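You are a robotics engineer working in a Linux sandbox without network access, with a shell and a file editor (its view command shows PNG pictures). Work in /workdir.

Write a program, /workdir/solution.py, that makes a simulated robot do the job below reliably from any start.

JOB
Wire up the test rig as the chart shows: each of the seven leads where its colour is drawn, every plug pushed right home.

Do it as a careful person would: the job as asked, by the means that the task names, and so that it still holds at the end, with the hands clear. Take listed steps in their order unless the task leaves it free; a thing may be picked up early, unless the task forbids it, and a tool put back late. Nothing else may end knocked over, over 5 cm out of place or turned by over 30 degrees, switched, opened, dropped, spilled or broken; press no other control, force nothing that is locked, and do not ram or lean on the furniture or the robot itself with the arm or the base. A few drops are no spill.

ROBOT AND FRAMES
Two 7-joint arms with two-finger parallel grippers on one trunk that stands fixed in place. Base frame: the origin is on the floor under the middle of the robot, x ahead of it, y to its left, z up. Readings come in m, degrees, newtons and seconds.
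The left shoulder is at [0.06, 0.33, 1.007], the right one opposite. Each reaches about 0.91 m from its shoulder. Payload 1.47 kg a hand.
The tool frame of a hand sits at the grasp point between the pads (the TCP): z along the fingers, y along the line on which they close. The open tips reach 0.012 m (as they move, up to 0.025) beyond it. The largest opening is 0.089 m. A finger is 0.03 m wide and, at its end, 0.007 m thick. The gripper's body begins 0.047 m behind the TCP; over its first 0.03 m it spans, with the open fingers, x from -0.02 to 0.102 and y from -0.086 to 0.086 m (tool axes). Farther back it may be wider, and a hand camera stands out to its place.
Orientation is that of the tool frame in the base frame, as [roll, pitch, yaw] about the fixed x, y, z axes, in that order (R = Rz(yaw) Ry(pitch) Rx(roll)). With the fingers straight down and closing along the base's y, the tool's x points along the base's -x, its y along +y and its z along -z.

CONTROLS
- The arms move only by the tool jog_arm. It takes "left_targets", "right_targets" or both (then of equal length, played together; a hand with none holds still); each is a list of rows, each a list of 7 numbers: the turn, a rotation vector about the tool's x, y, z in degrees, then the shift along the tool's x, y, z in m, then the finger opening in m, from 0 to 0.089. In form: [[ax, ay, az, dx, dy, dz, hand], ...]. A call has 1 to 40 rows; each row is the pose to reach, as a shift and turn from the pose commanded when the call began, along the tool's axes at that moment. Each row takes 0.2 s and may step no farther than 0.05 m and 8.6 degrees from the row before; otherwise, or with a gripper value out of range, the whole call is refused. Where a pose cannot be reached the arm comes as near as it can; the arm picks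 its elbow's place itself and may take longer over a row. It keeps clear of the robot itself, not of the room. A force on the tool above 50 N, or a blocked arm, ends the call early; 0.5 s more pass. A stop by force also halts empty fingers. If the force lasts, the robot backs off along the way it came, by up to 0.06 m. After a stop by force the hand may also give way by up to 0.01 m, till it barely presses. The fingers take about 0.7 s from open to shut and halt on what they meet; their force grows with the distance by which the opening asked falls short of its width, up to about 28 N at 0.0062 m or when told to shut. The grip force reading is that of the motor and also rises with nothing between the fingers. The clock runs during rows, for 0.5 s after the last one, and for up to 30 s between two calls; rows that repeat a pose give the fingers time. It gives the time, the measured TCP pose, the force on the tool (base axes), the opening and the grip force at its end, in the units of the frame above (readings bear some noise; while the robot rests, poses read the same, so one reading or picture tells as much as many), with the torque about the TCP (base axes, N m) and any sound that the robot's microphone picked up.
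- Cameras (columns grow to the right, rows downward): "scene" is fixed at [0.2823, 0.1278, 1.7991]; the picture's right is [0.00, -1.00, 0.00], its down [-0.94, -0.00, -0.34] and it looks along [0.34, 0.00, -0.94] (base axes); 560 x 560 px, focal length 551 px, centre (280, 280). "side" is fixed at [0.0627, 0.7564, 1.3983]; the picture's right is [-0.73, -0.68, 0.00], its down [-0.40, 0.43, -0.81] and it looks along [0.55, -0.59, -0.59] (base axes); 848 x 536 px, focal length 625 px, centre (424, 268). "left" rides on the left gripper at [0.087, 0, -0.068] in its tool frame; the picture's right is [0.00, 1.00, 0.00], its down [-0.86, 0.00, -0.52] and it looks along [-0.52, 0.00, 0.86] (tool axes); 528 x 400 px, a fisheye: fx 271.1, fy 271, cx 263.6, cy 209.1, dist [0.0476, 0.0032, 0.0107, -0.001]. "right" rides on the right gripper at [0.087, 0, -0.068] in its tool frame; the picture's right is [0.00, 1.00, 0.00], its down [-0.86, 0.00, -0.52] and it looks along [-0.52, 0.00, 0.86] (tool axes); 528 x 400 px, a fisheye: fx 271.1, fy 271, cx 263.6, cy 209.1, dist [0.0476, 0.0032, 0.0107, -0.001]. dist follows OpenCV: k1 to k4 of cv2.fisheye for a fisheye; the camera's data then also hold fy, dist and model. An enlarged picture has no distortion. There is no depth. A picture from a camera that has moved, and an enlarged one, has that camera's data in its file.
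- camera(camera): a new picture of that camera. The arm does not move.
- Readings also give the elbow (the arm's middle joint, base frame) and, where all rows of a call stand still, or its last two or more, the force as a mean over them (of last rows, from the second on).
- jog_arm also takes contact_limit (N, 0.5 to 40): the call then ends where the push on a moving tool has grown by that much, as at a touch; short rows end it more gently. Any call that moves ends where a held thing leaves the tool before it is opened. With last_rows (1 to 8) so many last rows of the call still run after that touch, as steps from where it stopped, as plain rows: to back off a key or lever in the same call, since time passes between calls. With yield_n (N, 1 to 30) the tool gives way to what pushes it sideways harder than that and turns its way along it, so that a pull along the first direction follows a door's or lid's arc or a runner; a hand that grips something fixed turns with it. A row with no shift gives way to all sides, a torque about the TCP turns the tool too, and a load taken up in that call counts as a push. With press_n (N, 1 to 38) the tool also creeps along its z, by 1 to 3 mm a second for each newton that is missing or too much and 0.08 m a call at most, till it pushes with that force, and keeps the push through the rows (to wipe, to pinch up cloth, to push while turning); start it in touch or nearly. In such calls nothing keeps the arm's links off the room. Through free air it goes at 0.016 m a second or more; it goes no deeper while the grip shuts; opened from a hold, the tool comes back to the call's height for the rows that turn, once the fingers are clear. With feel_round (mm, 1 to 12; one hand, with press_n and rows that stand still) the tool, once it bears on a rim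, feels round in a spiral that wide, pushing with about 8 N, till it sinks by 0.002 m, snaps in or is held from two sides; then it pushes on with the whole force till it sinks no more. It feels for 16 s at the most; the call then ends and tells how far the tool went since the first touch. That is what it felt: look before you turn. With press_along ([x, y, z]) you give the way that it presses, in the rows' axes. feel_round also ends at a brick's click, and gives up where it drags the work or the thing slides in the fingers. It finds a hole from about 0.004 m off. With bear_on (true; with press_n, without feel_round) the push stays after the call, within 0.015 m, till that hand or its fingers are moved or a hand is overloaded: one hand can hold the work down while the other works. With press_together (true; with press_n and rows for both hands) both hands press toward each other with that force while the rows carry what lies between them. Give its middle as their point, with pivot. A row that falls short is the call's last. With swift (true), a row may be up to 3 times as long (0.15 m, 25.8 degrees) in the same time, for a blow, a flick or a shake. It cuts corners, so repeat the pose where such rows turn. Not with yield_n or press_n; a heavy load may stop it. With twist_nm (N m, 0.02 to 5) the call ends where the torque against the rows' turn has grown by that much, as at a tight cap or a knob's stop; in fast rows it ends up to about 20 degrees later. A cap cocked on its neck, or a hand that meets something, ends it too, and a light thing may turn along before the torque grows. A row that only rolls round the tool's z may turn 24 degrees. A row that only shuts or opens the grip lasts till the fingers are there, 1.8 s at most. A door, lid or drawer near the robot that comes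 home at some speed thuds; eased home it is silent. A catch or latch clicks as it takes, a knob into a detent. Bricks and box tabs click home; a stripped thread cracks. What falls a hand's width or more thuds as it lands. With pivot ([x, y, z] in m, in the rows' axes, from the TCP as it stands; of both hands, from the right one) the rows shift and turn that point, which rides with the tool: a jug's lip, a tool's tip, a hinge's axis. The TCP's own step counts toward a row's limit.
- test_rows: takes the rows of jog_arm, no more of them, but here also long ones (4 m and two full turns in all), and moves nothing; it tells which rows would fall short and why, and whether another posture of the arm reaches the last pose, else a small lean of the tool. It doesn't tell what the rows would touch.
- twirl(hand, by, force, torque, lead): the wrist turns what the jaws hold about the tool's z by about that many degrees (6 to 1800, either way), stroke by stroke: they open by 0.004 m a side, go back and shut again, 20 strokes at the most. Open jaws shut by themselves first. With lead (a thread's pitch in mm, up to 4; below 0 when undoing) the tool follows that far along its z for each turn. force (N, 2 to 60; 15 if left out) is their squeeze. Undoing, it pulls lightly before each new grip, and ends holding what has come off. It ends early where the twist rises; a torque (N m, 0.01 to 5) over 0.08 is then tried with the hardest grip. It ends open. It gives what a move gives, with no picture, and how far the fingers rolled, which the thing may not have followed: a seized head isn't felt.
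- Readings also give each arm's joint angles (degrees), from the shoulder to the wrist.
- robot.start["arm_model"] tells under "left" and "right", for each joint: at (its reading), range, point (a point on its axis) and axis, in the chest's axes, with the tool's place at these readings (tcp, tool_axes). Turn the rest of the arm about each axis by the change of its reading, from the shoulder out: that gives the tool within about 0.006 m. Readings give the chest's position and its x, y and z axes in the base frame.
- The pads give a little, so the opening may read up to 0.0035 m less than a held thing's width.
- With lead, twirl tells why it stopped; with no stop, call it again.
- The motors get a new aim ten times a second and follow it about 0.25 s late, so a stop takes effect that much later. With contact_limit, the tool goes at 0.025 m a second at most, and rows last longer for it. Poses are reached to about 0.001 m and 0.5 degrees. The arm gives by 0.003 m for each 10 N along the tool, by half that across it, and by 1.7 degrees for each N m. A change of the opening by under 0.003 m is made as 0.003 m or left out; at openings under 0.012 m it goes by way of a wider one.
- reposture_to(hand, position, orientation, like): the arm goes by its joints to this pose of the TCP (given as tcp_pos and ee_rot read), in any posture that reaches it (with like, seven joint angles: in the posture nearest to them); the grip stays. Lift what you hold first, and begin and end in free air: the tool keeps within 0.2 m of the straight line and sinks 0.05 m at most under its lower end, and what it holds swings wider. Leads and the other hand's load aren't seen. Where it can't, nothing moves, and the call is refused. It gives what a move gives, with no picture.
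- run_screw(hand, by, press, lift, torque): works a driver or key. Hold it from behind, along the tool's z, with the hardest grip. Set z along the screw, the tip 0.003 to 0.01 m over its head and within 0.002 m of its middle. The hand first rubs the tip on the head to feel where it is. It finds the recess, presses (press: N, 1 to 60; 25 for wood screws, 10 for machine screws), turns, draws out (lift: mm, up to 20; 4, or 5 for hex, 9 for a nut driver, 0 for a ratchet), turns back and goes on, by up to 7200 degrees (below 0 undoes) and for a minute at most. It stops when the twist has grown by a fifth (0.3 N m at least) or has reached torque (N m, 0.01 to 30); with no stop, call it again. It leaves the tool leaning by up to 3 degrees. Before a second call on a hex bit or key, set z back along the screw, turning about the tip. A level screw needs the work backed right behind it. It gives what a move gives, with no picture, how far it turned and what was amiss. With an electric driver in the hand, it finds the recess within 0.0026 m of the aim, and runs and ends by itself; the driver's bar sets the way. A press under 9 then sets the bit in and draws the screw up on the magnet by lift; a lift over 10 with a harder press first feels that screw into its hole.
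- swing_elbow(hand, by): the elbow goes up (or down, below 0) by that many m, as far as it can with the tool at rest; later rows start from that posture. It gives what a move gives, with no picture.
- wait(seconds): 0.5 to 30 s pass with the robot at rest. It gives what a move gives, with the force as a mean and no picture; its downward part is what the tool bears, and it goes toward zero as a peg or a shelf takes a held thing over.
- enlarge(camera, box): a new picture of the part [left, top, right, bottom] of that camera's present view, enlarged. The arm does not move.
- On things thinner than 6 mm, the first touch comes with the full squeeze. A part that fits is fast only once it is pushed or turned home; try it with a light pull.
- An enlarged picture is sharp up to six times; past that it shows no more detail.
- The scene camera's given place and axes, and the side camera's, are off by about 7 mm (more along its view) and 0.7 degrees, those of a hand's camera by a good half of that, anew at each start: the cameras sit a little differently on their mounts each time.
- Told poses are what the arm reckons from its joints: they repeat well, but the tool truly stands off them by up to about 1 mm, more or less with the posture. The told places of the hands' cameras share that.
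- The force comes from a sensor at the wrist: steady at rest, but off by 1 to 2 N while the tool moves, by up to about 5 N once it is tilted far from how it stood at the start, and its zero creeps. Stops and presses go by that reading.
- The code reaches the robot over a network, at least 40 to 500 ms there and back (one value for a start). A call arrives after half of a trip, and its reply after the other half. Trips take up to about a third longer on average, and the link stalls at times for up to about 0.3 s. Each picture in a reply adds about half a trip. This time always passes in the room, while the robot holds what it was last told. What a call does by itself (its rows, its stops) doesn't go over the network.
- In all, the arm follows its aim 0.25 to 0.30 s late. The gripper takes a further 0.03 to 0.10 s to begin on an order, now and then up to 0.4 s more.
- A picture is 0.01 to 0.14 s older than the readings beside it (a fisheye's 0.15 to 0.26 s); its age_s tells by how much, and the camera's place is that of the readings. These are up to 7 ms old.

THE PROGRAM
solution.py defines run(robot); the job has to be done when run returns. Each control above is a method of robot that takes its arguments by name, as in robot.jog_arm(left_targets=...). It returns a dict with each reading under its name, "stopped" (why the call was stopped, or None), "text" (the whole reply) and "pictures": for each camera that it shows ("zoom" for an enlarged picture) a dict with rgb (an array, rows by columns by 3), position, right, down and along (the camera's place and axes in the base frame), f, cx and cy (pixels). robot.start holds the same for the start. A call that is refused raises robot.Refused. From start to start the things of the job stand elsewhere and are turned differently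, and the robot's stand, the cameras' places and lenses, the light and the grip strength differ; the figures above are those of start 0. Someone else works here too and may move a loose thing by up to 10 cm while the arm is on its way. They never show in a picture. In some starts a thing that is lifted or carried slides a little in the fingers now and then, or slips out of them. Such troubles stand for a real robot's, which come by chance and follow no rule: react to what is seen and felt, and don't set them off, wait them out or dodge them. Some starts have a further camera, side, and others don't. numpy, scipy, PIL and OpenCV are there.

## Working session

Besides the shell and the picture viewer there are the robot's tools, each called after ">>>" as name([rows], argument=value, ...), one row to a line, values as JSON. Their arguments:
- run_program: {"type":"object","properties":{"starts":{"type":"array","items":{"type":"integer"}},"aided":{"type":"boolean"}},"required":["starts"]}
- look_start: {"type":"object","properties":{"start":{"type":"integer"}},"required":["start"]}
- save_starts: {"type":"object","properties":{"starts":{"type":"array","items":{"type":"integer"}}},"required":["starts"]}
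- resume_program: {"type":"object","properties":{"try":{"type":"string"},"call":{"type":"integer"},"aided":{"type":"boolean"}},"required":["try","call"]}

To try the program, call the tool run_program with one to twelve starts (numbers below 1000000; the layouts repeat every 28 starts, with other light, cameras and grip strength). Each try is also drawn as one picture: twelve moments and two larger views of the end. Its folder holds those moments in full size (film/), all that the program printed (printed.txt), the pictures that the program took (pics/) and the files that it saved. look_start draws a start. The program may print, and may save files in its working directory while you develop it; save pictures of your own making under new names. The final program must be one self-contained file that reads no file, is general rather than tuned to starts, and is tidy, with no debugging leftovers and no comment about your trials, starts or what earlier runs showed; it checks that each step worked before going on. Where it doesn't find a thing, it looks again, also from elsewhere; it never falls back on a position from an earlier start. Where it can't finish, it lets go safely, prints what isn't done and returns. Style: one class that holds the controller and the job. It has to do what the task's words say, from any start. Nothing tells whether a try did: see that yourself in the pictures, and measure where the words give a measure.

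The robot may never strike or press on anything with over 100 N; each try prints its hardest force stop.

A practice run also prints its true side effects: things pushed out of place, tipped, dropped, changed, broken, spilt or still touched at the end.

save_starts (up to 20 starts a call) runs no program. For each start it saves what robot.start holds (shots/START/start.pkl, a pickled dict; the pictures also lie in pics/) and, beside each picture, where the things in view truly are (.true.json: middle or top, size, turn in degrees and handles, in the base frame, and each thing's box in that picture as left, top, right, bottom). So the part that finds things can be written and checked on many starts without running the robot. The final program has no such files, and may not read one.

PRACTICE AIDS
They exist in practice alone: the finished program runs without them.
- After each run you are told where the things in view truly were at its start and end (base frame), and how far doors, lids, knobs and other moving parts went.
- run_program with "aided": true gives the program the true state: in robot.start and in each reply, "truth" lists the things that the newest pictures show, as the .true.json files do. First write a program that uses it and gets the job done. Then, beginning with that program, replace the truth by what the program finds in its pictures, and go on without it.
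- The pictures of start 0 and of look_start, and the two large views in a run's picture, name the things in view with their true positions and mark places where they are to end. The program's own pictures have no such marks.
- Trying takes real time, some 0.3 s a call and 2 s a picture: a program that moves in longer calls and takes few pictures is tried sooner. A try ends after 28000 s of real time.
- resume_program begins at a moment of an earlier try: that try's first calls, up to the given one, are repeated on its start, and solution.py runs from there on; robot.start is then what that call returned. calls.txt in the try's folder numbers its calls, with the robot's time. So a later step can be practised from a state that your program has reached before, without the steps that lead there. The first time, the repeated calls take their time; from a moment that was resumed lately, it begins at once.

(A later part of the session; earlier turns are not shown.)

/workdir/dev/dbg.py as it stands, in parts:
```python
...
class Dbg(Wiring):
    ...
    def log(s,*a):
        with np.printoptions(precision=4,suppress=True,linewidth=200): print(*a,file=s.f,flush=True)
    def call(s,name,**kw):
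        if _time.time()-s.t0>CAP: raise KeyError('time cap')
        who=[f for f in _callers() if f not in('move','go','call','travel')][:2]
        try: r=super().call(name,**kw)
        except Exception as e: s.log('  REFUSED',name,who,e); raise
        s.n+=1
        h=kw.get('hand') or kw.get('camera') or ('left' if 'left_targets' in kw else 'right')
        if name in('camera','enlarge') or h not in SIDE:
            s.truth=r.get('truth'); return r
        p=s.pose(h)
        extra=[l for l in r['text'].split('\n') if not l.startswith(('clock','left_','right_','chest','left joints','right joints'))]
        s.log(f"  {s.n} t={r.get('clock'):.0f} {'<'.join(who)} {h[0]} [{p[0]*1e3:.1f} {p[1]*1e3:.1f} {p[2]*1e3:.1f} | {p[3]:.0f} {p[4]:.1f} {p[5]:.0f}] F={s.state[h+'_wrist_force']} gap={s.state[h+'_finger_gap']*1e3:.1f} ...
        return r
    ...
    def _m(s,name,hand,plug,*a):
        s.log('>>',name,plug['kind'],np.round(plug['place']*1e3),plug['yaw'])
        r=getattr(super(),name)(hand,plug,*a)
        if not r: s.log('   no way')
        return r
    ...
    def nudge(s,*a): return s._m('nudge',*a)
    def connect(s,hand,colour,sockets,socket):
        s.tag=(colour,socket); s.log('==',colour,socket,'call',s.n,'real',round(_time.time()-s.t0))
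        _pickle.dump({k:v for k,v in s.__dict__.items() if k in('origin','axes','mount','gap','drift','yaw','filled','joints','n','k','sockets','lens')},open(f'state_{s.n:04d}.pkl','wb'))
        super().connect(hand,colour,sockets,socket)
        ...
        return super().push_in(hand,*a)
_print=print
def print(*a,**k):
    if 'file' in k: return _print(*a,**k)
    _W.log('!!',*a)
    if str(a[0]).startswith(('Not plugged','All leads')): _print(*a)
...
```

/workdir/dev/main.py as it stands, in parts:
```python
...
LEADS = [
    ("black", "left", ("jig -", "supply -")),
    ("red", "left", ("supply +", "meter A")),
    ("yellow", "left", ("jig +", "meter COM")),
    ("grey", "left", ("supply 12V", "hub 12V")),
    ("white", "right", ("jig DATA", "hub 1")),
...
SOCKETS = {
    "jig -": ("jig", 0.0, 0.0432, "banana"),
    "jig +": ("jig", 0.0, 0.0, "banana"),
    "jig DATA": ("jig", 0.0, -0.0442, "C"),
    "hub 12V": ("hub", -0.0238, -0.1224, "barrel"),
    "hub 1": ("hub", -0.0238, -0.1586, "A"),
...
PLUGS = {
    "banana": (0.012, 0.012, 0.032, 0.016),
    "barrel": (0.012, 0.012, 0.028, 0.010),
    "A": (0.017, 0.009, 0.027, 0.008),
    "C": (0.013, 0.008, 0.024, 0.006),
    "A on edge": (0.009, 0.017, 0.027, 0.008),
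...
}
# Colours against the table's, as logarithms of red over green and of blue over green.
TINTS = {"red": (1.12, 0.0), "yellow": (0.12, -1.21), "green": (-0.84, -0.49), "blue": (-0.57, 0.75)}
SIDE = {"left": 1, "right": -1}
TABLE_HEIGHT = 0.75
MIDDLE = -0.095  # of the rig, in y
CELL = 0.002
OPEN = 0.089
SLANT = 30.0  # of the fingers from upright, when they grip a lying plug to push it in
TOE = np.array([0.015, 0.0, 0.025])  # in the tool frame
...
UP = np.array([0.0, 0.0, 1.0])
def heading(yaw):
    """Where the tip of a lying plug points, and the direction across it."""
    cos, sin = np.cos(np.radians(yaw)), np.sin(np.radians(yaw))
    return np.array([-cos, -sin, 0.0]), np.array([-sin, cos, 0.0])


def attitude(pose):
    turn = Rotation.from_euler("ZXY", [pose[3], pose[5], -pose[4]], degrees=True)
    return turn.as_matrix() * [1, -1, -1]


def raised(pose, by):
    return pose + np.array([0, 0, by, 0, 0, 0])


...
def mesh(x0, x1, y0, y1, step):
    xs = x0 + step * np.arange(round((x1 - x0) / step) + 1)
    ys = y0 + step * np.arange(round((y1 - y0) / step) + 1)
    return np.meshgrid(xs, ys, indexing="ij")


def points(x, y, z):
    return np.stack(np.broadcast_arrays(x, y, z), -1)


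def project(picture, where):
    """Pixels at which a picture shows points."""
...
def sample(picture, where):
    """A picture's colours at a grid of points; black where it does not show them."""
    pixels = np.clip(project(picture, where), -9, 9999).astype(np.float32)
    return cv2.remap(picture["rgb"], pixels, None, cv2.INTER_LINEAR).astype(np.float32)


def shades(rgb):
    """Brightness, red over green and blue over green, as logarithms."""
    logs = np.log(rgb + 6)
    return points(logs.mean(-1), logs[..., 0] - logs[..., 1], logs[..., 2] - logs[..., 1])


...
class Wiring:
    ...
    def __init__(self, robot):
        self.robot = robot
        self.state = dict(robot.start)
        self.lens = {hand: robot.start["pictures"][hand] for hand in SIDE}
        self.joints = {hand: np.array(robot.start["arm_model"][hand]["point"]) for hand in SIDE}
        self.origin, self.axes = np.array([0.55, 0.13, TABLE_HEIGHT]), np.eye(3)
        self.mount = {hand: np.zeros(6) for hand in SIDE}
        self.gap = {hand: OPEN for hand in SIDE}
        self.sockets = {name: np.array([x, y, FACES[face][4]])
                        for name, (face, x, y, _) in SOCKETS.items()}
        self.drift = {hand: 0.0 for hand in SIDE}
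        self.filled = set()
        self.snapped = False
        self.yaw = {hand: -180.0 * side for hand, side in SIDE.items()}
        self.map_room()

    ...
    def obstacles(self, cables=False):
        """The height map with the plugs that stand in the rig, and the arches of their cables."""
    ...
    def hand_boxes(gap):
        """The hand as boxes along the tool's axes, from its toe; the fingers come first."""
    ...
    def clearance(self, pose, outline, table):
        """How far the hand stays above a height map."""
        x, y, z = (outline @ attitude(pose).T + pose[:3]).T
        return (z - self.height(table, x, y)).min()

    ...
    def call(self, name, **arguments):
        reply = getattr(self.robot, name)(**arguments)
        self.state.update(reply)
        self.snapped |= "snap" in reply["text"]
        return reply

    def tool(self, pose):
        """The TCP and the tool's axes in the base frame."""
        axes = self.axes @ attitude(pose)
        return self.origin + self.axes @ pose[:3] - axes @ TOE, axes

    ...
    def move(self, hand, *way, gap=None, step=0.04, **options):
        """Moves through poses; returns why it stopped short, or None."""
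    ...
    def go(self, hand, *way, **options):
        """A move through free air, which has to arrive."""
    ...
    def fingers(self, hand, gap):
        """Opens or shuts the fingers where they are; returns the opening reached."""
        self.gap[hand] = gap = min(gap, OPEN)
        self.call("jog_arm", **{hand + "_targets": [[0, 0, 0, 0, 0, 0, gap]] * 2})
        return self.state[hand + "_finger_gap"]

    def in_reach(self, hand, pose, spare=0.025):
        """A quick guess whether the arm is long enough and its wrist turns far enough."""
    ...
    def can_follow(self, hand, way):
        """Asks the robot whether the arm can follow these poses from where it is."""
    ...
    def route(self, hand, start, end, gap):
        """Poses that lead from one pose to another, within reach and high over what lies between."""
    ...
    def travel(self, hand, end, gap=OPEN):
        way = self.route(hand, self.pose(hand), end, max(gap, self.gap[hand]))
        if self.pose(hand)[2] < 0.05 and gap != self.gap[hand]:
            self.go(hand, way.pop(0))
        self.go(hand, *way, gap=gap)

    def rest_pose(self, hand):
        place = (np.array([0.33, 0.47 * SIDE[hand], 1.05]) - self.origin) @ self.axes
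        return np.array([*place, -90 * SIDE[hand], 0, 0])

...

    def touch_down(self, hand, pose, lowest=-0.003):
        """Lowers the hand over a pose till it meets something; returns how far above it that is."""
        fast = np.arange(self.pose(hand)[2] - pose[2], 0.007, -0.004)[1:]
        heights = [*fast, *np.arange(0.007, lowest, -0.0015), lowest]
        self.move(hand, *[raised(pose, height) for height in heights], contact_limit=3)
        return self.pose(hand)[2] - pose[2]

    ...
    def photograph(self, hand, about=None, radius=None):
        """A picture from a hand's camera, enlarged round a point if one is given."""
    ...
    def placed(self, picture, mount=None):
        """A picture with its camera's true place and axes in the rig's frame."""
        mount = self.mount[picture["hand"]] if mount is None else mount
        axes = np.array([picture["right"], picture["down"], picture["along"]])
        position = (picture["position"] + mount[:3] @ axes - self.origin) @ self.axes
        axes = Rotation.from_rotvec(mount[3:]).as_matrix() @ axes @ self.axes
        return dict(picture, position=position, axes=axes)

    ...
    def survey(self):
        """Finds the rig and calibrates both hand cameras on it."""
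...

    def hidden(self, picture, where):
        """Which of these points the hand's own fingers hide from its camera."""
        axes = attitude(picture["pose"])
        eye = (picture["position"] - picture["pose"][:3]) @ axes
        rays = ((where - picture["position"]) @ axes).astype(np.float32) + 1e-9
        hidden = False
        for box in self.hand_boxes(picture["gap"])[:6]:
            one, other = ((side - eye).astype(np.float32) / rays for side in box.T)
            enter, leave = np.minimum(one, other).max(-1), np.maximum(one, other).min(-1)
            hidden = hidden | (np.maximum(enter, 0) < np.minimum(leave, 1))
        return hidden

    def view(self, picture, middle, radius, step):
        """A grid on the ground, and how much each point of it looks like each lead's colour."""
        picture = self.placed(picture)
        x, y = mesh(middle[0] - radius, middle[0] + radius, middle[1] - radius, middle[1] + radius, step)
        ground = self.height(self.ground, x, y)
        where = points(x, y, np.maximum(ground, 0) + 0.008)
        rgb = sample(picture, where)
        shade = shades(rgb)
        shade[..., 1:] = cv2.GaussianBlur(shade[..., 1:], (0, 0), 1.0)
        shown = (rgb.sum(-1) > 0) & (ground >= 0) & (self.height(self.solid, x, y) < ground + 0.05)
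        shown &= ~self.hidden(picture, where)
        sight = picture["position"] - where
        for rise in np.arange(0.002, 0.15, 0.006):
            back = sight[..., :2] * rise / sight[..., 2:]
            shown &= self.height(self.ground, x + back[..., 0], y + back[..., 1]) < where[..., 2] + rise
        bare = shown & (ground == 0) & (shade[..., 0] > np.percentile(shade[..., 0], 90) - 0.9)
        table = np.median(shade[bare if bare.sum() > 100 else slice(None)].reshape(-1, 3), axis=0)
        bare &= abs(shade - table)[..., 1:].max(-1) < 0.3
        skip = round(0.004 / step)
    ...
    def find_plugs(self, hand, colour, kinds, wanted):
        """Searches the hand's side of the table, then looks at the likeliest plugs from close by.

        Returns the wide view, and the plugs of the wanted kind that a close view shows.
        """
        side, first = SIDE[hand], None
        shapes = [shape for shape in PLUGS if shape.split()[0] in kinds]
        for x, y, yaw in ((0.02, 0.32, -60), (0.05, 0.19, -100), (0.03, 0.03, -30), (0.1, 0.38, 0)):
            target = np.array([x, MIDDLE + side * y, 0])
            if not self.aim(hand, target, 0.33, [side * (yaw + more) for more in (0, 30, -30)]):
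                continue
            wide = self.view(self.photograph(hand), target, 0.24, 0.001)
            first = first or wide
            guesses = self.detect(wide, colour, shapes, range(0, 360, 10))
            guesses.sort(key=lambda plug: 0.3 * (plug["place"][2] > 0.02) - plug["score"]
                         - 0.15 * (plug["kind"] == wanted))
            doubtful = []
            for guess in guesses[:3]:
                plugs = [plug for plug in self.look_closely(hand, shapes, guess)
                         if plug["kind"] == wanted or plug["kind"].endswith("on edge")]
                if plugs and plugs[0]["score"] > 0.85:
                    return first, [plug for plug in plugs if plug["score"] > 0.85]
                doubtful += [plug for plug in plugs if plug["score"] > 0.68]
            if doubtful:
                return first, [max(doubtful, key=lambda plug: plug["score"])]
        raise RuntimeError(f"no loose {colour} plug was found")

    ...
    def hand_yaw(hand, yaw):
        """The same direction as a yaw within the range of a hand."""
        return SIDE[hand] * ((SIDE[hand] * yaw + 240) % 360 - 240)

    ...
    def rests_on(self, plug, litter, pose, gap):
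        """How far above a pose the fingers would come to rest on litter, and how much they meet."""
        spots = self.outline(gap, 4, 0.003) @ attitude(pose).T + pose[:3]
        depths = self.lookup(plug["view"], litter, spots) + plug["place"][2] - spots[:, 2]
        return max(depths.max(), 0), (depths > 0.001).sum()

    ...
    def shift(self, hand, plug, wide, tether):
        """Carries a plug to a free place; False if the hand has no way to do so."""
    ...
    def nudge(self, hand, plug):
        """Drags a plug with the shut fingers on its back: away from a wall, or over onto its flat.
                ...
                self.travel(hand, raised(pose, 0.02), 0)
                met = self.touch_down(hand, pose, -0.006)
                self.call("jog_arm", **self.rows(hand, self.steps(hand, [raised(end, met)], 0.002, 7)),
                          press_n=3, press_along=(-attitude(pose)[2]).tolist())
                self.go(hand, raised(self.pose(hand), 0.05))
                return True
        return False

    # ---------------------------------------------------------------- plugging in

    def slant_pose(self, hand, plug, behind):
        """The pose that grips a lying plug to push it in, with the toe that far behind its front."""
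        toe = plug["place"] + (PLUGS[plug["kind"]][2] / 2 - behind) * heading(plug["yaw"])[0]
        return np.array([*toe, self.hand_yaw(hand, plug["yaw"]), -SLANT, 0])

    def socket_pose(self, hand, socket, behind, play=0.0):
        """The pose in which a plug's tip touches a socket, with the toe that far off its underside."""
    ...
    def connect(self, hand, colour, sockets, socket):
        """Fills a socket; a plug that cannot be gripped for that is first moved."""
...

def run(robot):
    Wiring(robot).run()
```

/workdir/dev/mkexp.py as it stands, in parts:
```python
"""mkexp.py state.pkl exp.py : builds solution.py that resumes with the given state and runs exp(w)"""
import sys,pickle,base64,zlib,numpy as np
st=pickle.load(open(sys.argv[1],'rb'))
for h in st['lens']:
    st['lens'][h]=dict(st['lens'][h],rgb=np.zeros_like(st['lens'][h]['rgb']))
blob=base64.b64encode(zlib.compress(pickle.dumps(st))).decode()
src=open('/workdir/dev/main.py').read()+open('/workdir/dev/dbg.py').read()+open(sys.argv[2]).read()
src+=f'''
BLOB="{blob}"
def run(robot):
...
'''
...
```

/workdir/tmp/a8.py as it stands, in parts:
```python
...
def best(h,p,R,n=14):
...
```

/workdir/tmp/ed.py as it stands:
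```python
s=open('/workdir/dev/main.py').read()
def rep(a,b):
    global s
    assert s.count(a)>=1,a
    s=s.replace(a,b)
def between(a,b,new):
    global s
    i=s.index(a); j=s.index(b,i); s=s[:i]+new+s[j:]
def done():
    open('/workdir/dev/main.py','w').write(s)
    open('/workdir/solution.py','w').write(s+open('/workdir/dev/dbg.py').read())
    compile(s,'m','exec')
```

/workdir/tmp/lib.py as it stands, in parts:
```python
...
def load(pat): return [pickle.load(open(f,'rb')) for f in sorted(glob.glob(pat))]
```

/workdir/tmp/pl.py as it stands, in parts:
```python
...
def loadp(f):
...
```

View /workdir/tmp/a.png

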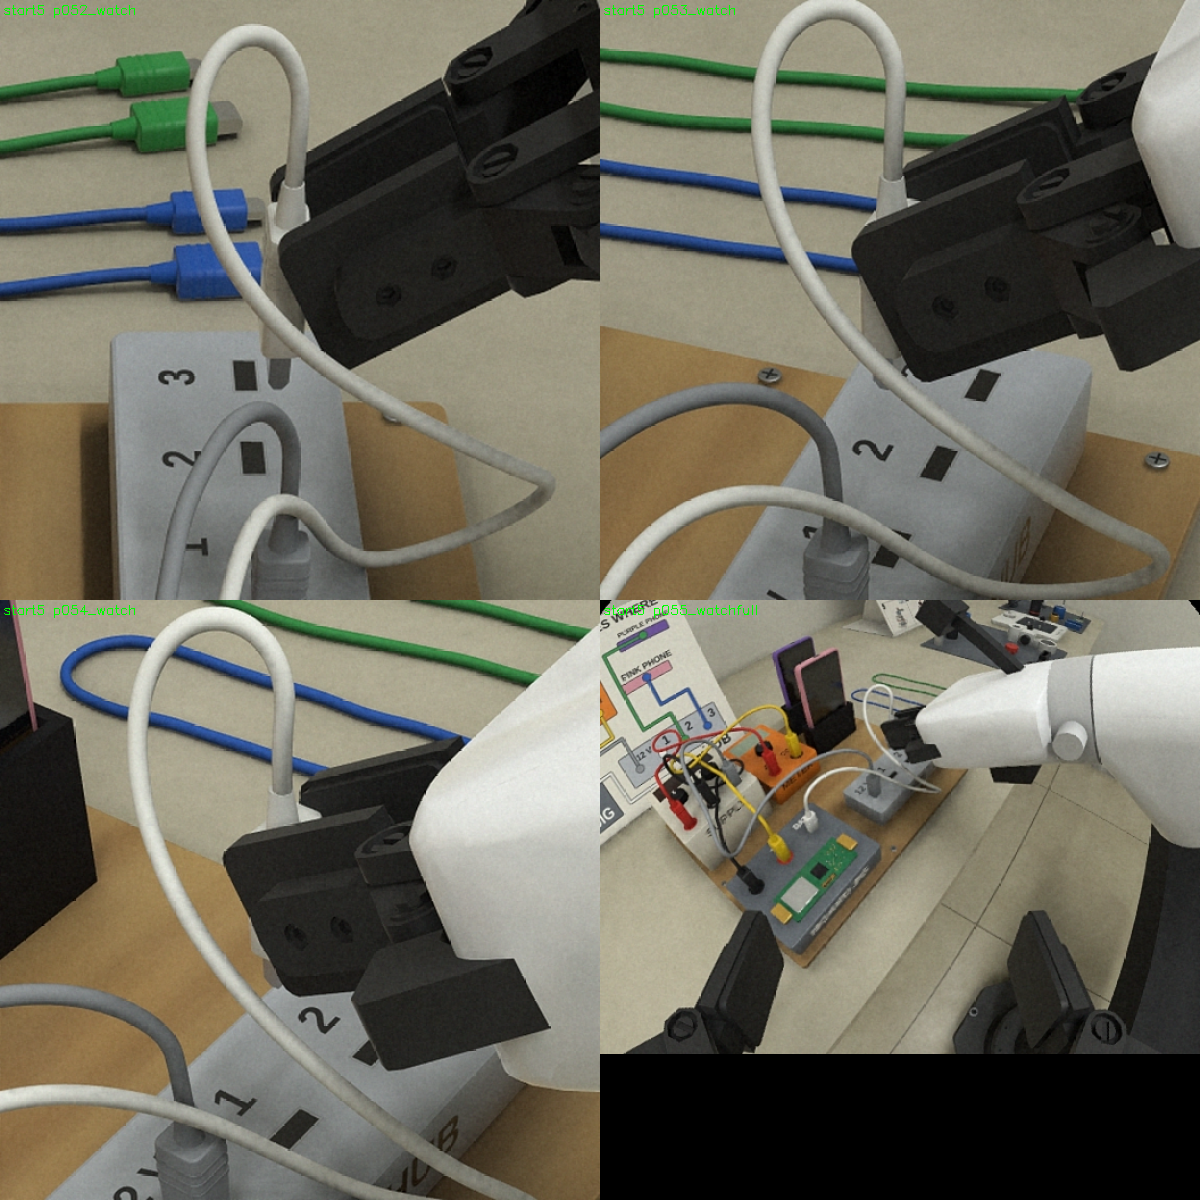

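```bash
cd /workdir; cp dev/main.py dev/main_v3.py; cp dev/dbg.py dev/dbg_v3.py; cat > tmp/e1.py <<'E'
import sys; sys.path.insert(0,'tmp')
from ed import *
rep('''# Colours against the table's''','''# The width and height of their metal tips.
TIPS = {"banana": (0.004, 0.004), "barrel": (0.0055, 0.0055), "A": (0.012, 0.0045), "C": (0.0083, 0.0026)}
# Colours against the table's''')
rep('''SIDE = {"left": 1, "right": -1}
''','''SIDE = {"left": 1, "right": -1}
OTHER = {"left": "right", "right": "left"}
''')
rep('''        self.drift = {hand: 0.0 for hand in SIDE}
        self.filled = set()
''','''        self.filled = {}  # socket: the pose in which a hand grips the plug that stands in it
''')
between('    def rest_pose(self, hand):','    def touch_down','''    def station(self, ahead, aside, height, yaw, lean):
        """A pose that far ahead of the robot and that far to the left of the rig's middle."""
        return np.array([ahead - self.origin[0], MIDDLE + aside, height, yaw, lean, 0])

    def rest(self, hand):
        """Takes the arm aside, into a posture with the elbow out and far from the joints' ends."""
        side, here = SIDE[hand], self.pose(hand)
        pose = self.station(0.33, 0.47 * side - self.origin[1] - MIDDLE, 0.3, -90 * side, 0)
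        if here[2] < 0.28:
            ways = [self.route(hand, here, pose, OPEN)]
            ways += [[here + [ahead, 0, rise, 0, lean, 0], np.array([*here[:2], 0.3, here[3], 0, 0])]
                     for ahead, rise, lean in product((0, 0.04, -0.04), (0.08, 0.03), (0, -20, 20))]
            self.move(hand, *next((way for way in ways if self.can_follow(hand, way)), ways[0]))
        place, axes = self.tool(pose)
        self.call("reposture_to", hand=hand, position=place.tolist(),
                  orientation=Rotation.from_matrix(axes).as_euler("xyz", degrees=True).tolist(),
                  like=[-60, 30, 60, 120, -50, 60, -50])
        self.yaw[hand] = pose[3]

''')
between('    def hidden(self, picture, where):','    def view(','''    def hidden(self, eye, where, pose, gap):
        """Which of these points the fingers of a hand in that pose hide from an eye."""
        axes = attitude(pose)
        rays = ((where - eye) @ axes).astype(np.float32) + 1e-9
        eye, hidden = (eye - pose[:3]) @ axes, False
        for box in self.hand_boxes(gap)[:6]:
            one, other = ((side - eye).astype(np.float32) / rays for side in box.T)
            enter, leave = np.minimum(one, other).max(-1), np.maximum(one, other).min(-1)
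            hidden = hidden | (np.maximum(enter, 0) < np.minimum(leave, 1))
        return hidden

''')
rep('~self.hidden(picture, where)','~self.hidden(picture["position"], where, picture["pose"], picture["gap"])')
between('    # ---------------------------------------------------------------- plugging in','def run(robot):','''    # ---------------------------------------------------------------- measuring a plug in the fingers

    @staticmethod
    def silhouette(kind, roll, slope, step):
        """Masks of the body and of the whole of an upright plug, with its tip in their middle."""
        width, thickness, length, tip = PLUGS[kind]
        turn = Rotation.from_euler("z", roll, degrees=True)
        body = turn.apply(list(product((-thickness / 2, thickness / 2), (-width / 2, width / 2),
                                       (tip, tip + length))))
        rim = np.array([heading(yaw)[0] for yaw in range(0, 360, 30)])
        metal = turn.apply(rim * (*TIPS[kind][::-1], 0) / 2)
        parts = [body, np.vstack([metal + 0.001 * UP, metal + tip * UP]),
                 np.vstack([0.0037 * rim + (tip + length) * UP, 0.0028 * rim + (tip + length + 0.008) * UP])]
        size = np.rint(np.array([0.016, 0.064]) / step).astype(int)
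        mask, masks = np.zeros(2 * size + 1, np.uint8), []
        for part in parts:
            flat = (part[:, ::2] - part[:, 1:2] * slope) / step + size
            cv2.fillConvexPoly(mask, cv2.convexHull(np.rint(flat[:, ::-1]).astype(np.int32)), 1)
            masks.append(mask.astype(np.float32))
        return masks[0], masks[-1]

    def fit_held(self, picture, pose, gap, kind, rolls):
        """The score, lean, tip and roll of the plug whose outline fits a picture of the fingers best."""
        step, eye, fits = 0.00025, picture["position"], []
        u, v = mesh(-0.045, 0.035, -0.07, 0.025, step)
        for pitch in range(-24, 31, 2):
            axes = attitude(pose + [0, 0, 0, 0, pitch - pose[4] + 90 - SLANT, 0])
            axes = attitude(pose) @ attitude([0, 0, 0, 0, 90 - SLANT - pitch, 0]).T
            plane = pose[:3] + points(u, 0, v) @ axes.T
            sight = (pose[:3] - 0.02 * UP - eye) @ axes
            image = cv2.GaussianBlur(shades(sample(picture, plane)), (0, 0), 1.2)
            near, both = (self.hidden(eye, eye + far * (plane[::4, ::4] - eye), pose, gap).astype(np.uint8)
                          for far in (1, 2))
            disc = np.ones((3, 3), np.uint8)
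            blind = cv2.dilate(near, disc) | cv2.morphologyEx(both, cv2.MORPH_GRADIENT, disc)
            shown = 1 - blind.repeat(4, 0).repeat(4, 1)[:len(u), :len(u.T)]
            edges = []
            for axis, window in enumerate(((13, 1), (1, 7))):
                change = np.linalg.norm(cv2.blur(np.gradient(image, axis=axis), window), axis=-1)
                edges.append(((change / (change + 0.02) - 0.4) * shown).astype(np.float32))
            for roll in rolls:
                body, whole = self.silhouette(kind, roll, sight[::2] / sight[1], step)
                score = sum(cv2.filter2D(edge, -1, np.maximum(*(abs(np.gradient(mask, axis=axis))
                                                                for mask in (body, whole))),
                                         borderType=cv2.BORDER_CONSTANT) for axis, edge in enumerate(edges))
                score[(u < -0.018) | (u > 0.008) | (v > -0.016)] = -np.inf
                cell = np.unravel_index(score.argmax(), score.shape)
                fits.append((score[cell] * step, 90 - SLANT - pitch, np.array([u[cell], 0, v[cell]]), roll))
        return max(fits, key=lambda fit: fit[0])

    def gauge(self, hand, kind):
        """Shows the held plug to the other hand's camera, and tells how it sits in the fingers.

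        That is the lean at which it hangs upright, the way from the toe to its tip, and its roll.
        """
        side = SIDE[hand]
        self.travel(hand, self.station(0.53, 0.1 * side, 0.2, -12 * side, 90 - SLANT), 0)
        pose, gap = self.pose(hand), self.state[hand + "_finger_gap"]
        rolls = self.rolls(hand, kind)
        if not rolls:
            raise RuntimeError("the plug has slipped")
        picture = self.placed(self.photograph(OTHER[hand], pose[:3] - 0.02 * UP, 0.055))
        return self.fit_held(picture, pose, gap, kind, rolls)[1:]

    def rolls(self, hand, kind):
        """How a plug may be rolled between the fingers, going by their opening."""
        width, thickness = PLUGS[kind][:2]
        gap, corner = self.state[hand + "_finger_gap"], np.degrees(np.arctan2(thickness, width))
        for across, rolls in ((width, [0]), (thickness, [90]), (np.hypot(width, thickness), [corner, -corner])):
            if abs(gap - across) < 0.0012:
                return rolls
        return []

    # ---------------------------------------------------------------- plugging in

    def slant_pose(self, hand, plug, behind):
        """The pose that grips a lying plug to push it in, with the toe that far behind its front."""
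        toe = plug["place"] + (PLUGS[plug["kind"]][2] / 2 - behind) * heading(plug["yaw"])[0]
        return np.array([*toe, self.hand_yaw(hand, plug["yaw"]), -SLANT, 0])

    def socket_pose(self, hand, socket, lean, tip, roll):
        """The pose in which the tip of a held plug touches a socket, or None if there is no room."""
        width, thickness, _, length = PLUGS[SOCKETS[socket][3]]
        table, outline = self.obstacles(), self.outline(thickness if roll == 90 else width)
        for yaw in (0, 15, -15, 30, -30, 45, -45) if width == thickness else (-roll, 180 - roll):
            toe = self.sockets[socket] - Rotation.from_euler("z", yaw, degrees=True).apply(tip)
            pose = np.array([*toe, yaw, lean, 0])
            if (abs(yaw) <= 90 and self.in_reach(hand, pose, 0.015)
                    and self.clearance(raised(pose, 0.003 - length), outline, table) > 0):
                return pose
        return None

    def reach_for(self, hand, pose, gap, highest):
        """Lowers the open fingers round a plug; returns how far above the pose they come to rest."""
        self.travel(hand, raised(pose, 0.025), gap)
        met = self.touch_down(hand, pose)
        if met > highest:
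            raise RuntimeError("something lies under the fingers")
        return met

    def square_up(self, hand, kind, slant):
        """Grips a plug anew from the side till it no longer jams corner to corner."""
        width = PLUGS[kind][0]
        for roll in (12, -12):
            if len(self.rolls(hand, kind)) < 2:
                return
            askew = slant + [*0.008 * heading(slant[3])[0], 0, 0, roll]
            self.fingers(hand, width + 0.01)
            self.go(hand, raised(slant, 0.007), raised(askew, 0.009))
            self.touch_down(hand, raised(askew, 0.003))
            self.fingers(hand, self.fingers(hand, 0) + 0.0015)
            self.go(hand, raised(slant, 0.004))
            self.touch_down(hand, slant)
            self.fingers(hand, 0)

    def let_go(self, hand):
        self.fingers(hand, max(self.state[hand + "_finger_gap"], 0.012) + 0.008)
        self.move(hand, raised(self.pose(hand), 0.05))

    def press(self, hand, tip, rows, **options):
        """Pushes the gripped plug down, with the hand giving way about its tip, and eases off."""
        self.gap[hand] = 0
        down = -attitude(self.pose(hand))[2]
        if not self.call("jog_arm", **{hand + "_targets": [[0, 0, 0, 0, 0, 0, 0]] * rows},
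                         pivot=tip.tolist(), press_along=down.tolist(), **options)["stopped"]:
            self.move(hand, raised(self.pose(hand), -0.005), step=0.001, contact_limit=1)

    def push_in(self, hand, socket, mouth):
        """Pushes the gripped plug home from over its socket; tells whether it snapped in."""
        place, length = self.sockets[socket], PLUGS[SOCKETS[socket][3]][3]
        forward, sideways = heading(mouth[3])
        self.snapped = False
        self.travel(hand, raised(mouth, 0.03), 0)
        if self.move(hand, raised(mouth, 0.006), step=0.008):
            return False
        tip = TOE + (place - mouth[:3]) @ attitude(mouth)
        self.press(hand, tip, 3, press_n=24, feel_round=5)
        for fresh in range(4):
            pose = self.pose(hand)
            if not self.snapped and (mouth[2] - pose[2] < 0.4 * length or np.hypot(*(pose - mouth)[:2]) > 0.004):
                return False
            if not (self.snapped or fresh):
                self.press(hand, tip, 8, press_n=27, yield_n=2)
                continue
            short = 0 if self.snapped else np.clip(length - mouth[2] + pose[2], 0, 0.005)
            toe = place - 0.011 * forward + (0.031 + short) * UP + ((pose[:3] - place) @ sideways) * sideways
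            firm = np.array([*toe, mouth[3], 90 - SLANT, 0])
            self.fingers(hand, self.state[hand + "_finger_gap"] + 0.004)
            self.move(hand, firm, step=0.005)
            before, snapped = self.pose(hand)[2], self.snapped
            self.press(hand, TOE + (place - toe) @ attitude(firm), 10, press_n=18 if snapped else 27, yield_n=2)
            if snapped and before - self.pose(hand)[2] < 0.001:
                break
        if self.snapped:
            self.filled[socket] = firm
        return self.snapped

    @staticmethod
    def way_out(pose):
        """Poses that draw the hand off a standing plug and out from under its cable."""
        back = heading(pose[3])[0]
        return [pose + [*out * back + up * UP, 0, lean, 0]
                for out, up, lean in ((0.028, 0.015, -10), (0.065, 0.125, -35))]

    def deliver(self, hand, socket, slant):
        """Plugs in what the hand holds; if that fails, lays it down in the given pose."""
        trouble = "the plug did not go in"
        try:
            for _ in range(3):
                mouth = self.socket_pose(hand, socket, *self.gauge(hand, SOCKETS[socket][3]))
                if mouth is None:
                    raise RuntimeError("the plug sits badly in the fingers")
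                if self.push_in(hand, socket, mouth):
                    break
                self.move(hand, raised(self.pose(hand), 0.03), step=0.005)
        except RuntimeError as error:
            trouble = str(error)
        if socket in self.filled:
            self.fingers(hand, self.state[hand + "_finger_gap"] + 0.007)
            self.go(hand, *self.way_out(self.pose(hand)), step=0.02)
            return
        if self.state[hand + "_finger_gap"] > 0.001:
            self.travel(hand, raised(slant, 0.04) - [*0.02 * heading(slant[3])[0], 0, 0, 0], 0)
            self.go(hand, raised(slant, 0.025))
            self.touch_down(hand, slant)
        raise RuntimeError(trouble)

    def take(self, hand, plug, socket):
        """Grips a plug where it lies and plugs it in; False if there is no room for that."""
        kind, (_, thickness, _, tip) = SOCKETS[socket][3], PLUGS[plug["kind"]]
        roll = 0 if plug["kind"] == kind else 90
        behind = 0.022 if "phone" in socket and not roll else 0.028
        slant, gap = self.slant_pose(hand, plug, behind), PLUGS[kind][0] + 0.01
        litter, lowest = self.litter(plug["view"], plug), PLUGS[kind][1] - 0.007
        if not (plug["kind"].split()[0] == kind and self.fits(hand, slant, gap, self.obstacles())
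                and self.socket_pose(hand, socket, 90 - SLANT, [-thickness / 2, 0, -behind - tip], roll) is not None
                and all(self.rests_on(plug, litter, slant, opening)[0] < lowest
                        for opening in (gap - 0.006, gap + 0.002))
                and self.can_follow(hand, [raised(slant, 0.06), slant, raised(slant, 0.1)])):
            return False
        met = self.reach_for(hand, slant, gap, thickness - 0.0055)
        self.fingers(hand, 0)
        self.square_up(hand, kind, raised(slant, met))
        if not self.rolls(hand, kind):
            raise RuntimeError("the fingers do not hold the plug alone")
        self.deliver(hand, socket, slant)
        return True

    def lay_anew(self, hand, socket):
        """Pulls a plug, hoists its lead, lays the far end out on the table and plugs it in again."""
        side, pose, kind = SIDE[hand], self.filled[socket], SOCKETS[socket][3]
        near, far = self.way_out(pose)
        self.travel(hand, far, PLUGS[kind][0] + 0.01)
        self.go(hand, near, pose, step=0.02)
        self.fingers(hand, 0)
        if not self.rolls(hand, kind):
            self.fingers(hand, PLUGS[kind][0] + 0.01)
            self.go(hand, near, far, step=0.02)
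            raise RuntimeError("the plug could not be gripped in its socket")
        del self.filled[socket]
        self.move(hand, raised(pose, 0.03), step=0.005)
        high = self.station(0.53, pose[1] - MIDDLE, 0.5, 0, 90 - SLANT)
        out = np.array([-0.02, MIDDLE + 0.36 * side, 0.5, 0, 30, 0])
        if not self.move(hand, raised(pose, 0.15), high, out, step=0.01, contact_limit=7):
            self.move(hand, raised(out, -0.22), step=0.02)
        self.deliver(hand, socket, np.array([-0.04, MIDDLE + 0.3 * side, 0, -30 * side, -SLANT, 0]))

    # ---------------------------------------------------------------- the job

    def attempt(self, hand, what, action, *arguments):
        """Runs a step; where it fails, says so and frees the hand."""
        try:
            return action(hand, *arguments)
        except (RuntimeError, self.robot.Refused) as trouble:
            print(f"{what}: {trouble}")
            self.let_go(hand)
            return True

    def work_on(self, hand, colour, sockets, socket, used):
        """Plugs in a loose end, or moves it if it lies badly; False if it is not to be found or had."""
        kinds = {SOCKETS[name][3] for name in sockets if name not in self.filled}
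        tether = self.sockets[next((name for name in sockets if name in self.filled), socket)]
        wide, plugs = self.find_plugs(hand, colour, kinds, SOCKETS[socket][3])
        plugs.sort(key=lambda plug: (plug["kind"] not in kinds, SIDE[hand] * plug["place"][1]))
        means = {"take": lambda plug: self.take(hand, plug, socket),
                 "shift": lambda plug: self.shift(hand, plug, wide, tether),
                 "nudge": lambda plug: self.nudge(hand, plug)}
        order = ["take", "shift", "nudge"] if plugs and plugs[0]["kind"] in kinds else ["take", "nudge", "shift"]
        for name, plug in product(sorted(order, key=lambda name: used[name] // 2), plugs):
            used[name] += 1
            if means[name](plug):
                return True
            used[name] -= 1
        self.rest(hand)
        return False

    def wire(self, hand, colour, sockets):
        """Connects one lead."""
        for again in range(3):
            done = [name for name in sockets if name in self.filled]
            if again and len(done) == 1:
                self.attempt(hand, f"{colour} lead", self.lay_anew, done[0])
            for socket in sockets:
                used = Counter()
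                for _ in range(6):
                    if socket in self.filled or not self.attempt(
                            hand, f"{colour} to {socket}", self.work_on, colour, sockets, socket, used):
                        break

    def run(self):
        self.survey()
        for hand, side in SIDE.items():
            self.travel(OTHER[hand], self.station(0.6, -0.19 * side, 0.25, 90 * side, 65))
            for colour, owner, sockets in LEADS:
                if owner == hand:
                    self.wire(hand, colour, sockets)
            for arm in SIDE:
                self.rest(arm)
        missing = [name for name in SOCKETS if name not in self.filled]
        print("Not plugged in: " + ", ".join(missing) if missing else "All leads are plugged in.")


''')
rep('''            axes = attitude(pose + [0, 0, 0, 0, pitch - pose[4] + 90 - SLANT, 0])
''','')
rep('''        raise RuntimeError(f"no loose {colour} plug was found")''','''        return first, []''')
done()
E
python tmp/e1.py; python - <<'E'
s=open('/workdir/dev/dbg.py').read()
i=s.index("    def connect(s,"); j=s.index("_print=print")
s=s[:i]+'''    def lay_anew(s,*a): s.log('>> lay_anew',a[1]); return super().lay_anew(*a)
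    def work_on(s,hand,colour,sockets,socket,used):
        if s.tag!=(colour,socket) or not used:
            s.tag=(colour,socket); s.log('==',colour,socket,'call',s.n,'real',round(_time.time()-s.t0))
        _pickle.dump({k:v for k,v in s.__dict__.items() if k in('origin','axes','mount','gap','yaw','filled','joints','n','k')},open(f'state_{s.n:04d}.pkl','wb'))
        if not hasattr(s,'lensed'): s.lensed=1; _pickle.dump(s.lens,open('lens.pkl','wb'))
        return super().work_on(hand,colour,sockets,socket,used)
    def fit_held(s,picture,pose,gap,kind,rolls):
        r=super().fit_held(picture,pose,gap,kind,rolls)
        _pickle.dump((pose,gap,kind,rolls),open(f'p{s.k:03d}_gauge.arg','wb'))
        tr=''
        for t in s.truth or []:
            c=(np.array(t['centre'])-s.origin)@s.axes if 'plug' in t['name'] else 9
            if np.linalg.norm(c-pose[:3])<0.04: tr=f"true tilt {t['tilt']}"
        s.log(f'  held {r[0]*1e3:.0f} lean {r[1]:.0f} tip {r[2][0]*1e3:.1f} {r[2][2]*1e3:.1f} roll {r[3]:.0f}',tr)
        return r
'''+s[j:]
s=s.replace("if f not in('move','go','call','travel')","if f not in('move','go','call','travel','attempt')")
open('/workdir/dev/dbg.py','w').write(s)
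m=open('/workdir/dev/mkexp.py').read()
m=m.replace("st=pickle.load(open(sys.argv[1],'rb'))\n","st=pickle.load(open(sys.argv[1],'rb'))\nimport os\nif 'lens' not in st: st['lens']=pickle.load(open(os.path.dirname(sys.argv[1])+'/lens.pkl','rb'))\nif isinstance(st['filled'],set): st['filled']=dict.fromkeys(st['filled'])\n")
open('/workdir/dev/mkexp.py','w').write(m)
E
sed -i 's/^CAP=.*/CAP=420/' dev/dbg.py; cat dev/main.py dev/dbg.py > solution.py; cat > tmp/t1.py <<'E'
from pl import *
import time
f=sorted(glob.glob('runs/022_start5/*watch.pkl'))[0]
w,p=loadp(f); pose=np.array([*p['about']+[0.006,0,0.025],0,60,0])
t=time.time(); print(w.fit_held(p,pose,0.017,'A',[0]),time.time()-t)
E
python tmp/t1.py
```

```text
(np.float32(0.024280045), 76.0, array([ 0.0058,  0.    , -0.0203]), 0) 1.4047355651855469
```

```bash
cd /workdir; cat > tmp/ov.py <<'E'
from pl import *
def overlay(w,p,pose,kind,fit,size=400,txt=''):
    score,lean,tip,roll=fit
    axes=attitude(pose)@attitude([0,0,0,0,lean,0]).T
    width,th,L,tl=PLUGS[kind]
    turn=Rotation.from_euler('z',roll,degrees=True)
    k=size/p['rgb'].shape[0]
    im=cv2.resize(p['rgb'],None,fx=k,fy=k,interpolation=cv2.INTER_AREA)[:,:,::-1].copy()
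    for (a,b,z0,z1) in ((th,width,tl,tl+L),(TIPS[kind][1],TIPS[kind][0],0,tl)):
        P=turn.apply(list(product((-a/2,a/2),(-b/2,b/2),(z0,z1))))+tip
        px=project(p,pose[:3]+P@axes.T)*k
        for q in px: cv2.circle(im,(int(round(q[0])),int(round(q[1]))),1,(255,0,255),-1)
        h=cv2.convexHull(np.rint(px).astype(np.int32)); ov=im.copy(); cv2.polylines(ov,[h],True,(255,0,255),1); im=cv2.addWeighted(im,0.5,ov,0.5,0)
    cv2.putText(im,txt,(3,14),0,0.45,(0,255,0),1)
    return im
E
cat > tmp/t1.py <<'E'
from ov import *
f=sorted(glob.glob('runs/022_start5/*watch.pkl'))[0]
w,p=loadp(f); pose=np.array([*p['about']+[0.006,0,0.025],0,60,0])
fit=w.fit_held(p,pose,0.017,'A',[0])
a=overlay(w,p,pose,'A',fit,500); b=overlay(w,p,pose,'A',(0,60,np.array([-0.0045,0,-0.036]),0),500)
u,v=mesh(-0.045,0.035,-0.07,0.025,0.00025); plane=pose[:3]+points(u,0,v); eye=p['position']
img=sample(p,plane); image=cv2.GaussianBlur(shades(img),(0,0),1.2)
near=w.hidden(eye,plane,pose,0.017)
es=[np.linalg.norm(cv2.blur(np.gradient(image,axis=ax),win),axis=-1) for ax,win in enumerate(((13,1),(1,7)))]
ims=[img[:,:,::-1]*(1-0.4*near[...,None])+[60,0,0]*near[...,None]]+[np.dstack([e/(e+0.02)*255]*3) for e in es]
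ims=[cv2.resize(np.clip(i,0,255).astype(np.uint8).transpose(1,0,2)[::-1],(420,500)) for i in ims]
cv2.imwrite('tmp/a.png',np.vstack([np.hstack([a,b,np.zeros((500,260,3),np.uint8)]),np.hstack(ims)]))
E
python tmp/t1.py
```

```text
(no output)
```

View /workdir/tmp/a.png

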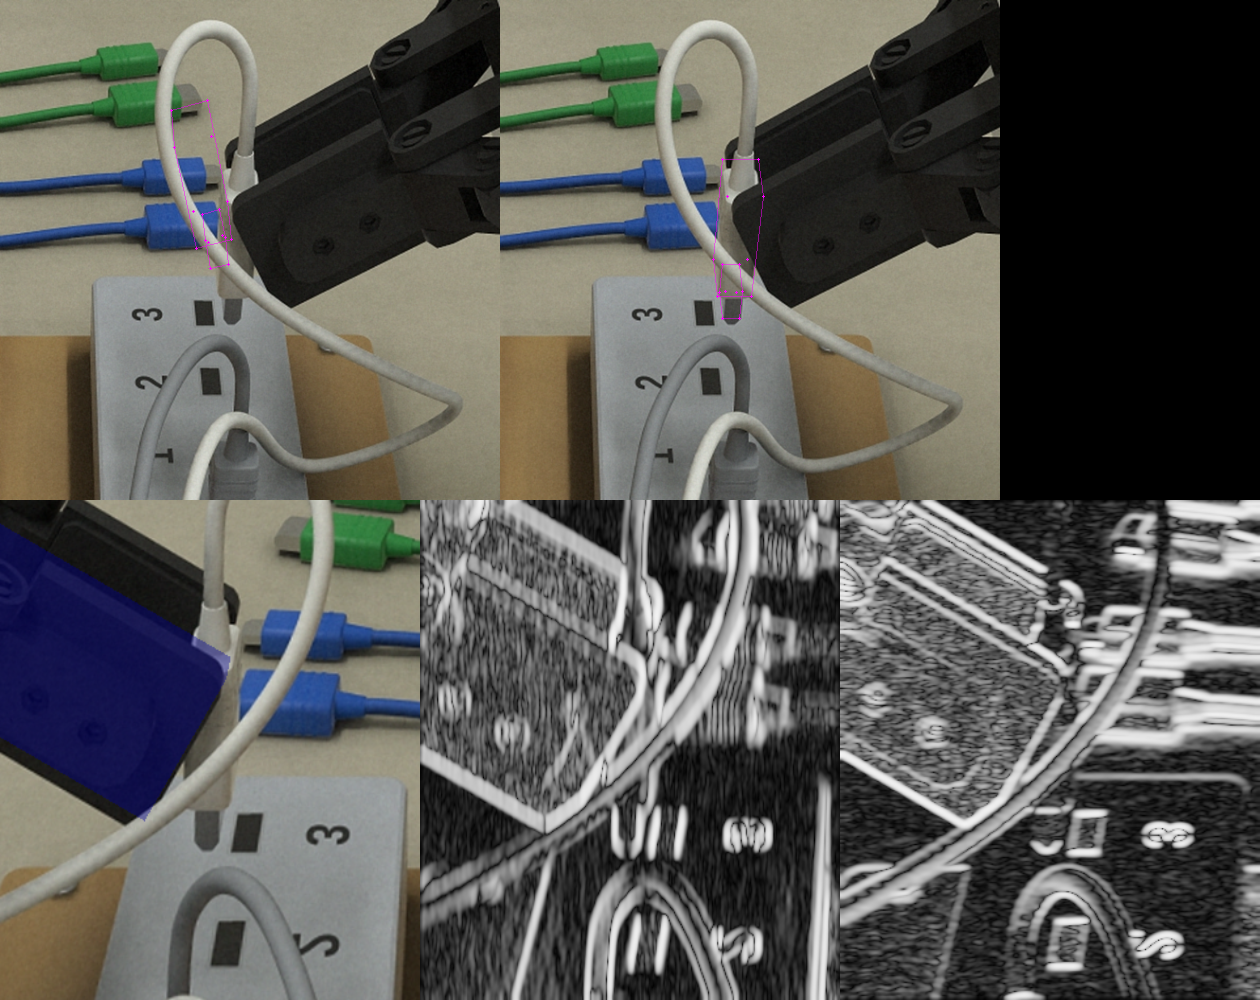

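```bash
cd /workdir; python - <<'E'
s=open('/workdir/dev/dbg.py').read()
i=s.index("    def fit_held(s,"); j=s.index("_print=print")
s=s[:i]+'''    def take(s,hand,plug,socket):
        side=SIDE[hand]; p=s.station(0.53,0.1*side,0.2,-12*side,60)
        if not hasattr(s,'bg') or s.bg!=s.tag: s.bg=s.tag; s.photograph(OTHER[hand],p[:3]-0.02*UP,0.055,tag='back')
        s.sock=socket
        return s._m('take',hand,plug,socket)
    def fit_held(s,picture,pose,gap,kind,rolls):
        hand=OTHER[picture['hand']]
        _pickle.dump((pose,gap,kind,rolls),open(f'p{s.k:03d}_gauge.arg','wb'))
        tr=''; w,t,L,tl=PLUGS[kind]; roll=rolls[0]; t=w if roll==90 else t
        tip=np.array([-t/2,0,-(0.022 if 'phone' in s.sock and not roll else 0.028)-tl])
        for x in s.truth or []:
            c=(np.array(x['centre'])-s.origin)@s.axes if 'plug' in x['name'] else 9
            if np.linalg.norm(c-pose[:3])<0.04: tr=f"true tilt {x['tilt']}"
        s.move(hand,pose+[0.015,0,0.015,0,0,0]); p2=s.pose(hand)
        s.photograph(picture['hand'],p2[:3]-0.02*UP,0.055,tag='second')
        _pickle.dump((p2,gap,kind,rolls),open(f'p{s.k:03d}_second.arg','wb'))
        r=(0,60,tip,roll)
        s.log(f'  held {r[0]*1e3:.0f} lean {r[1]:.0f} tip {r[2][0]*1e3:.1f} {r[2][2]*1e3:.1f} roll {r[3]:.0f}',tr)
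        return r
'''+s[j:]
open('/workdir/dev/dbg.py','w').write(s)
E
sed -i 's/^CAP=.*/CAP=1700/' dev/dbg.py; cat dev/main.py dev/dbg.py > solution.py; python -c "compile(open('solution.py').read(),'s','exec')"
```

```text
(no output)
```

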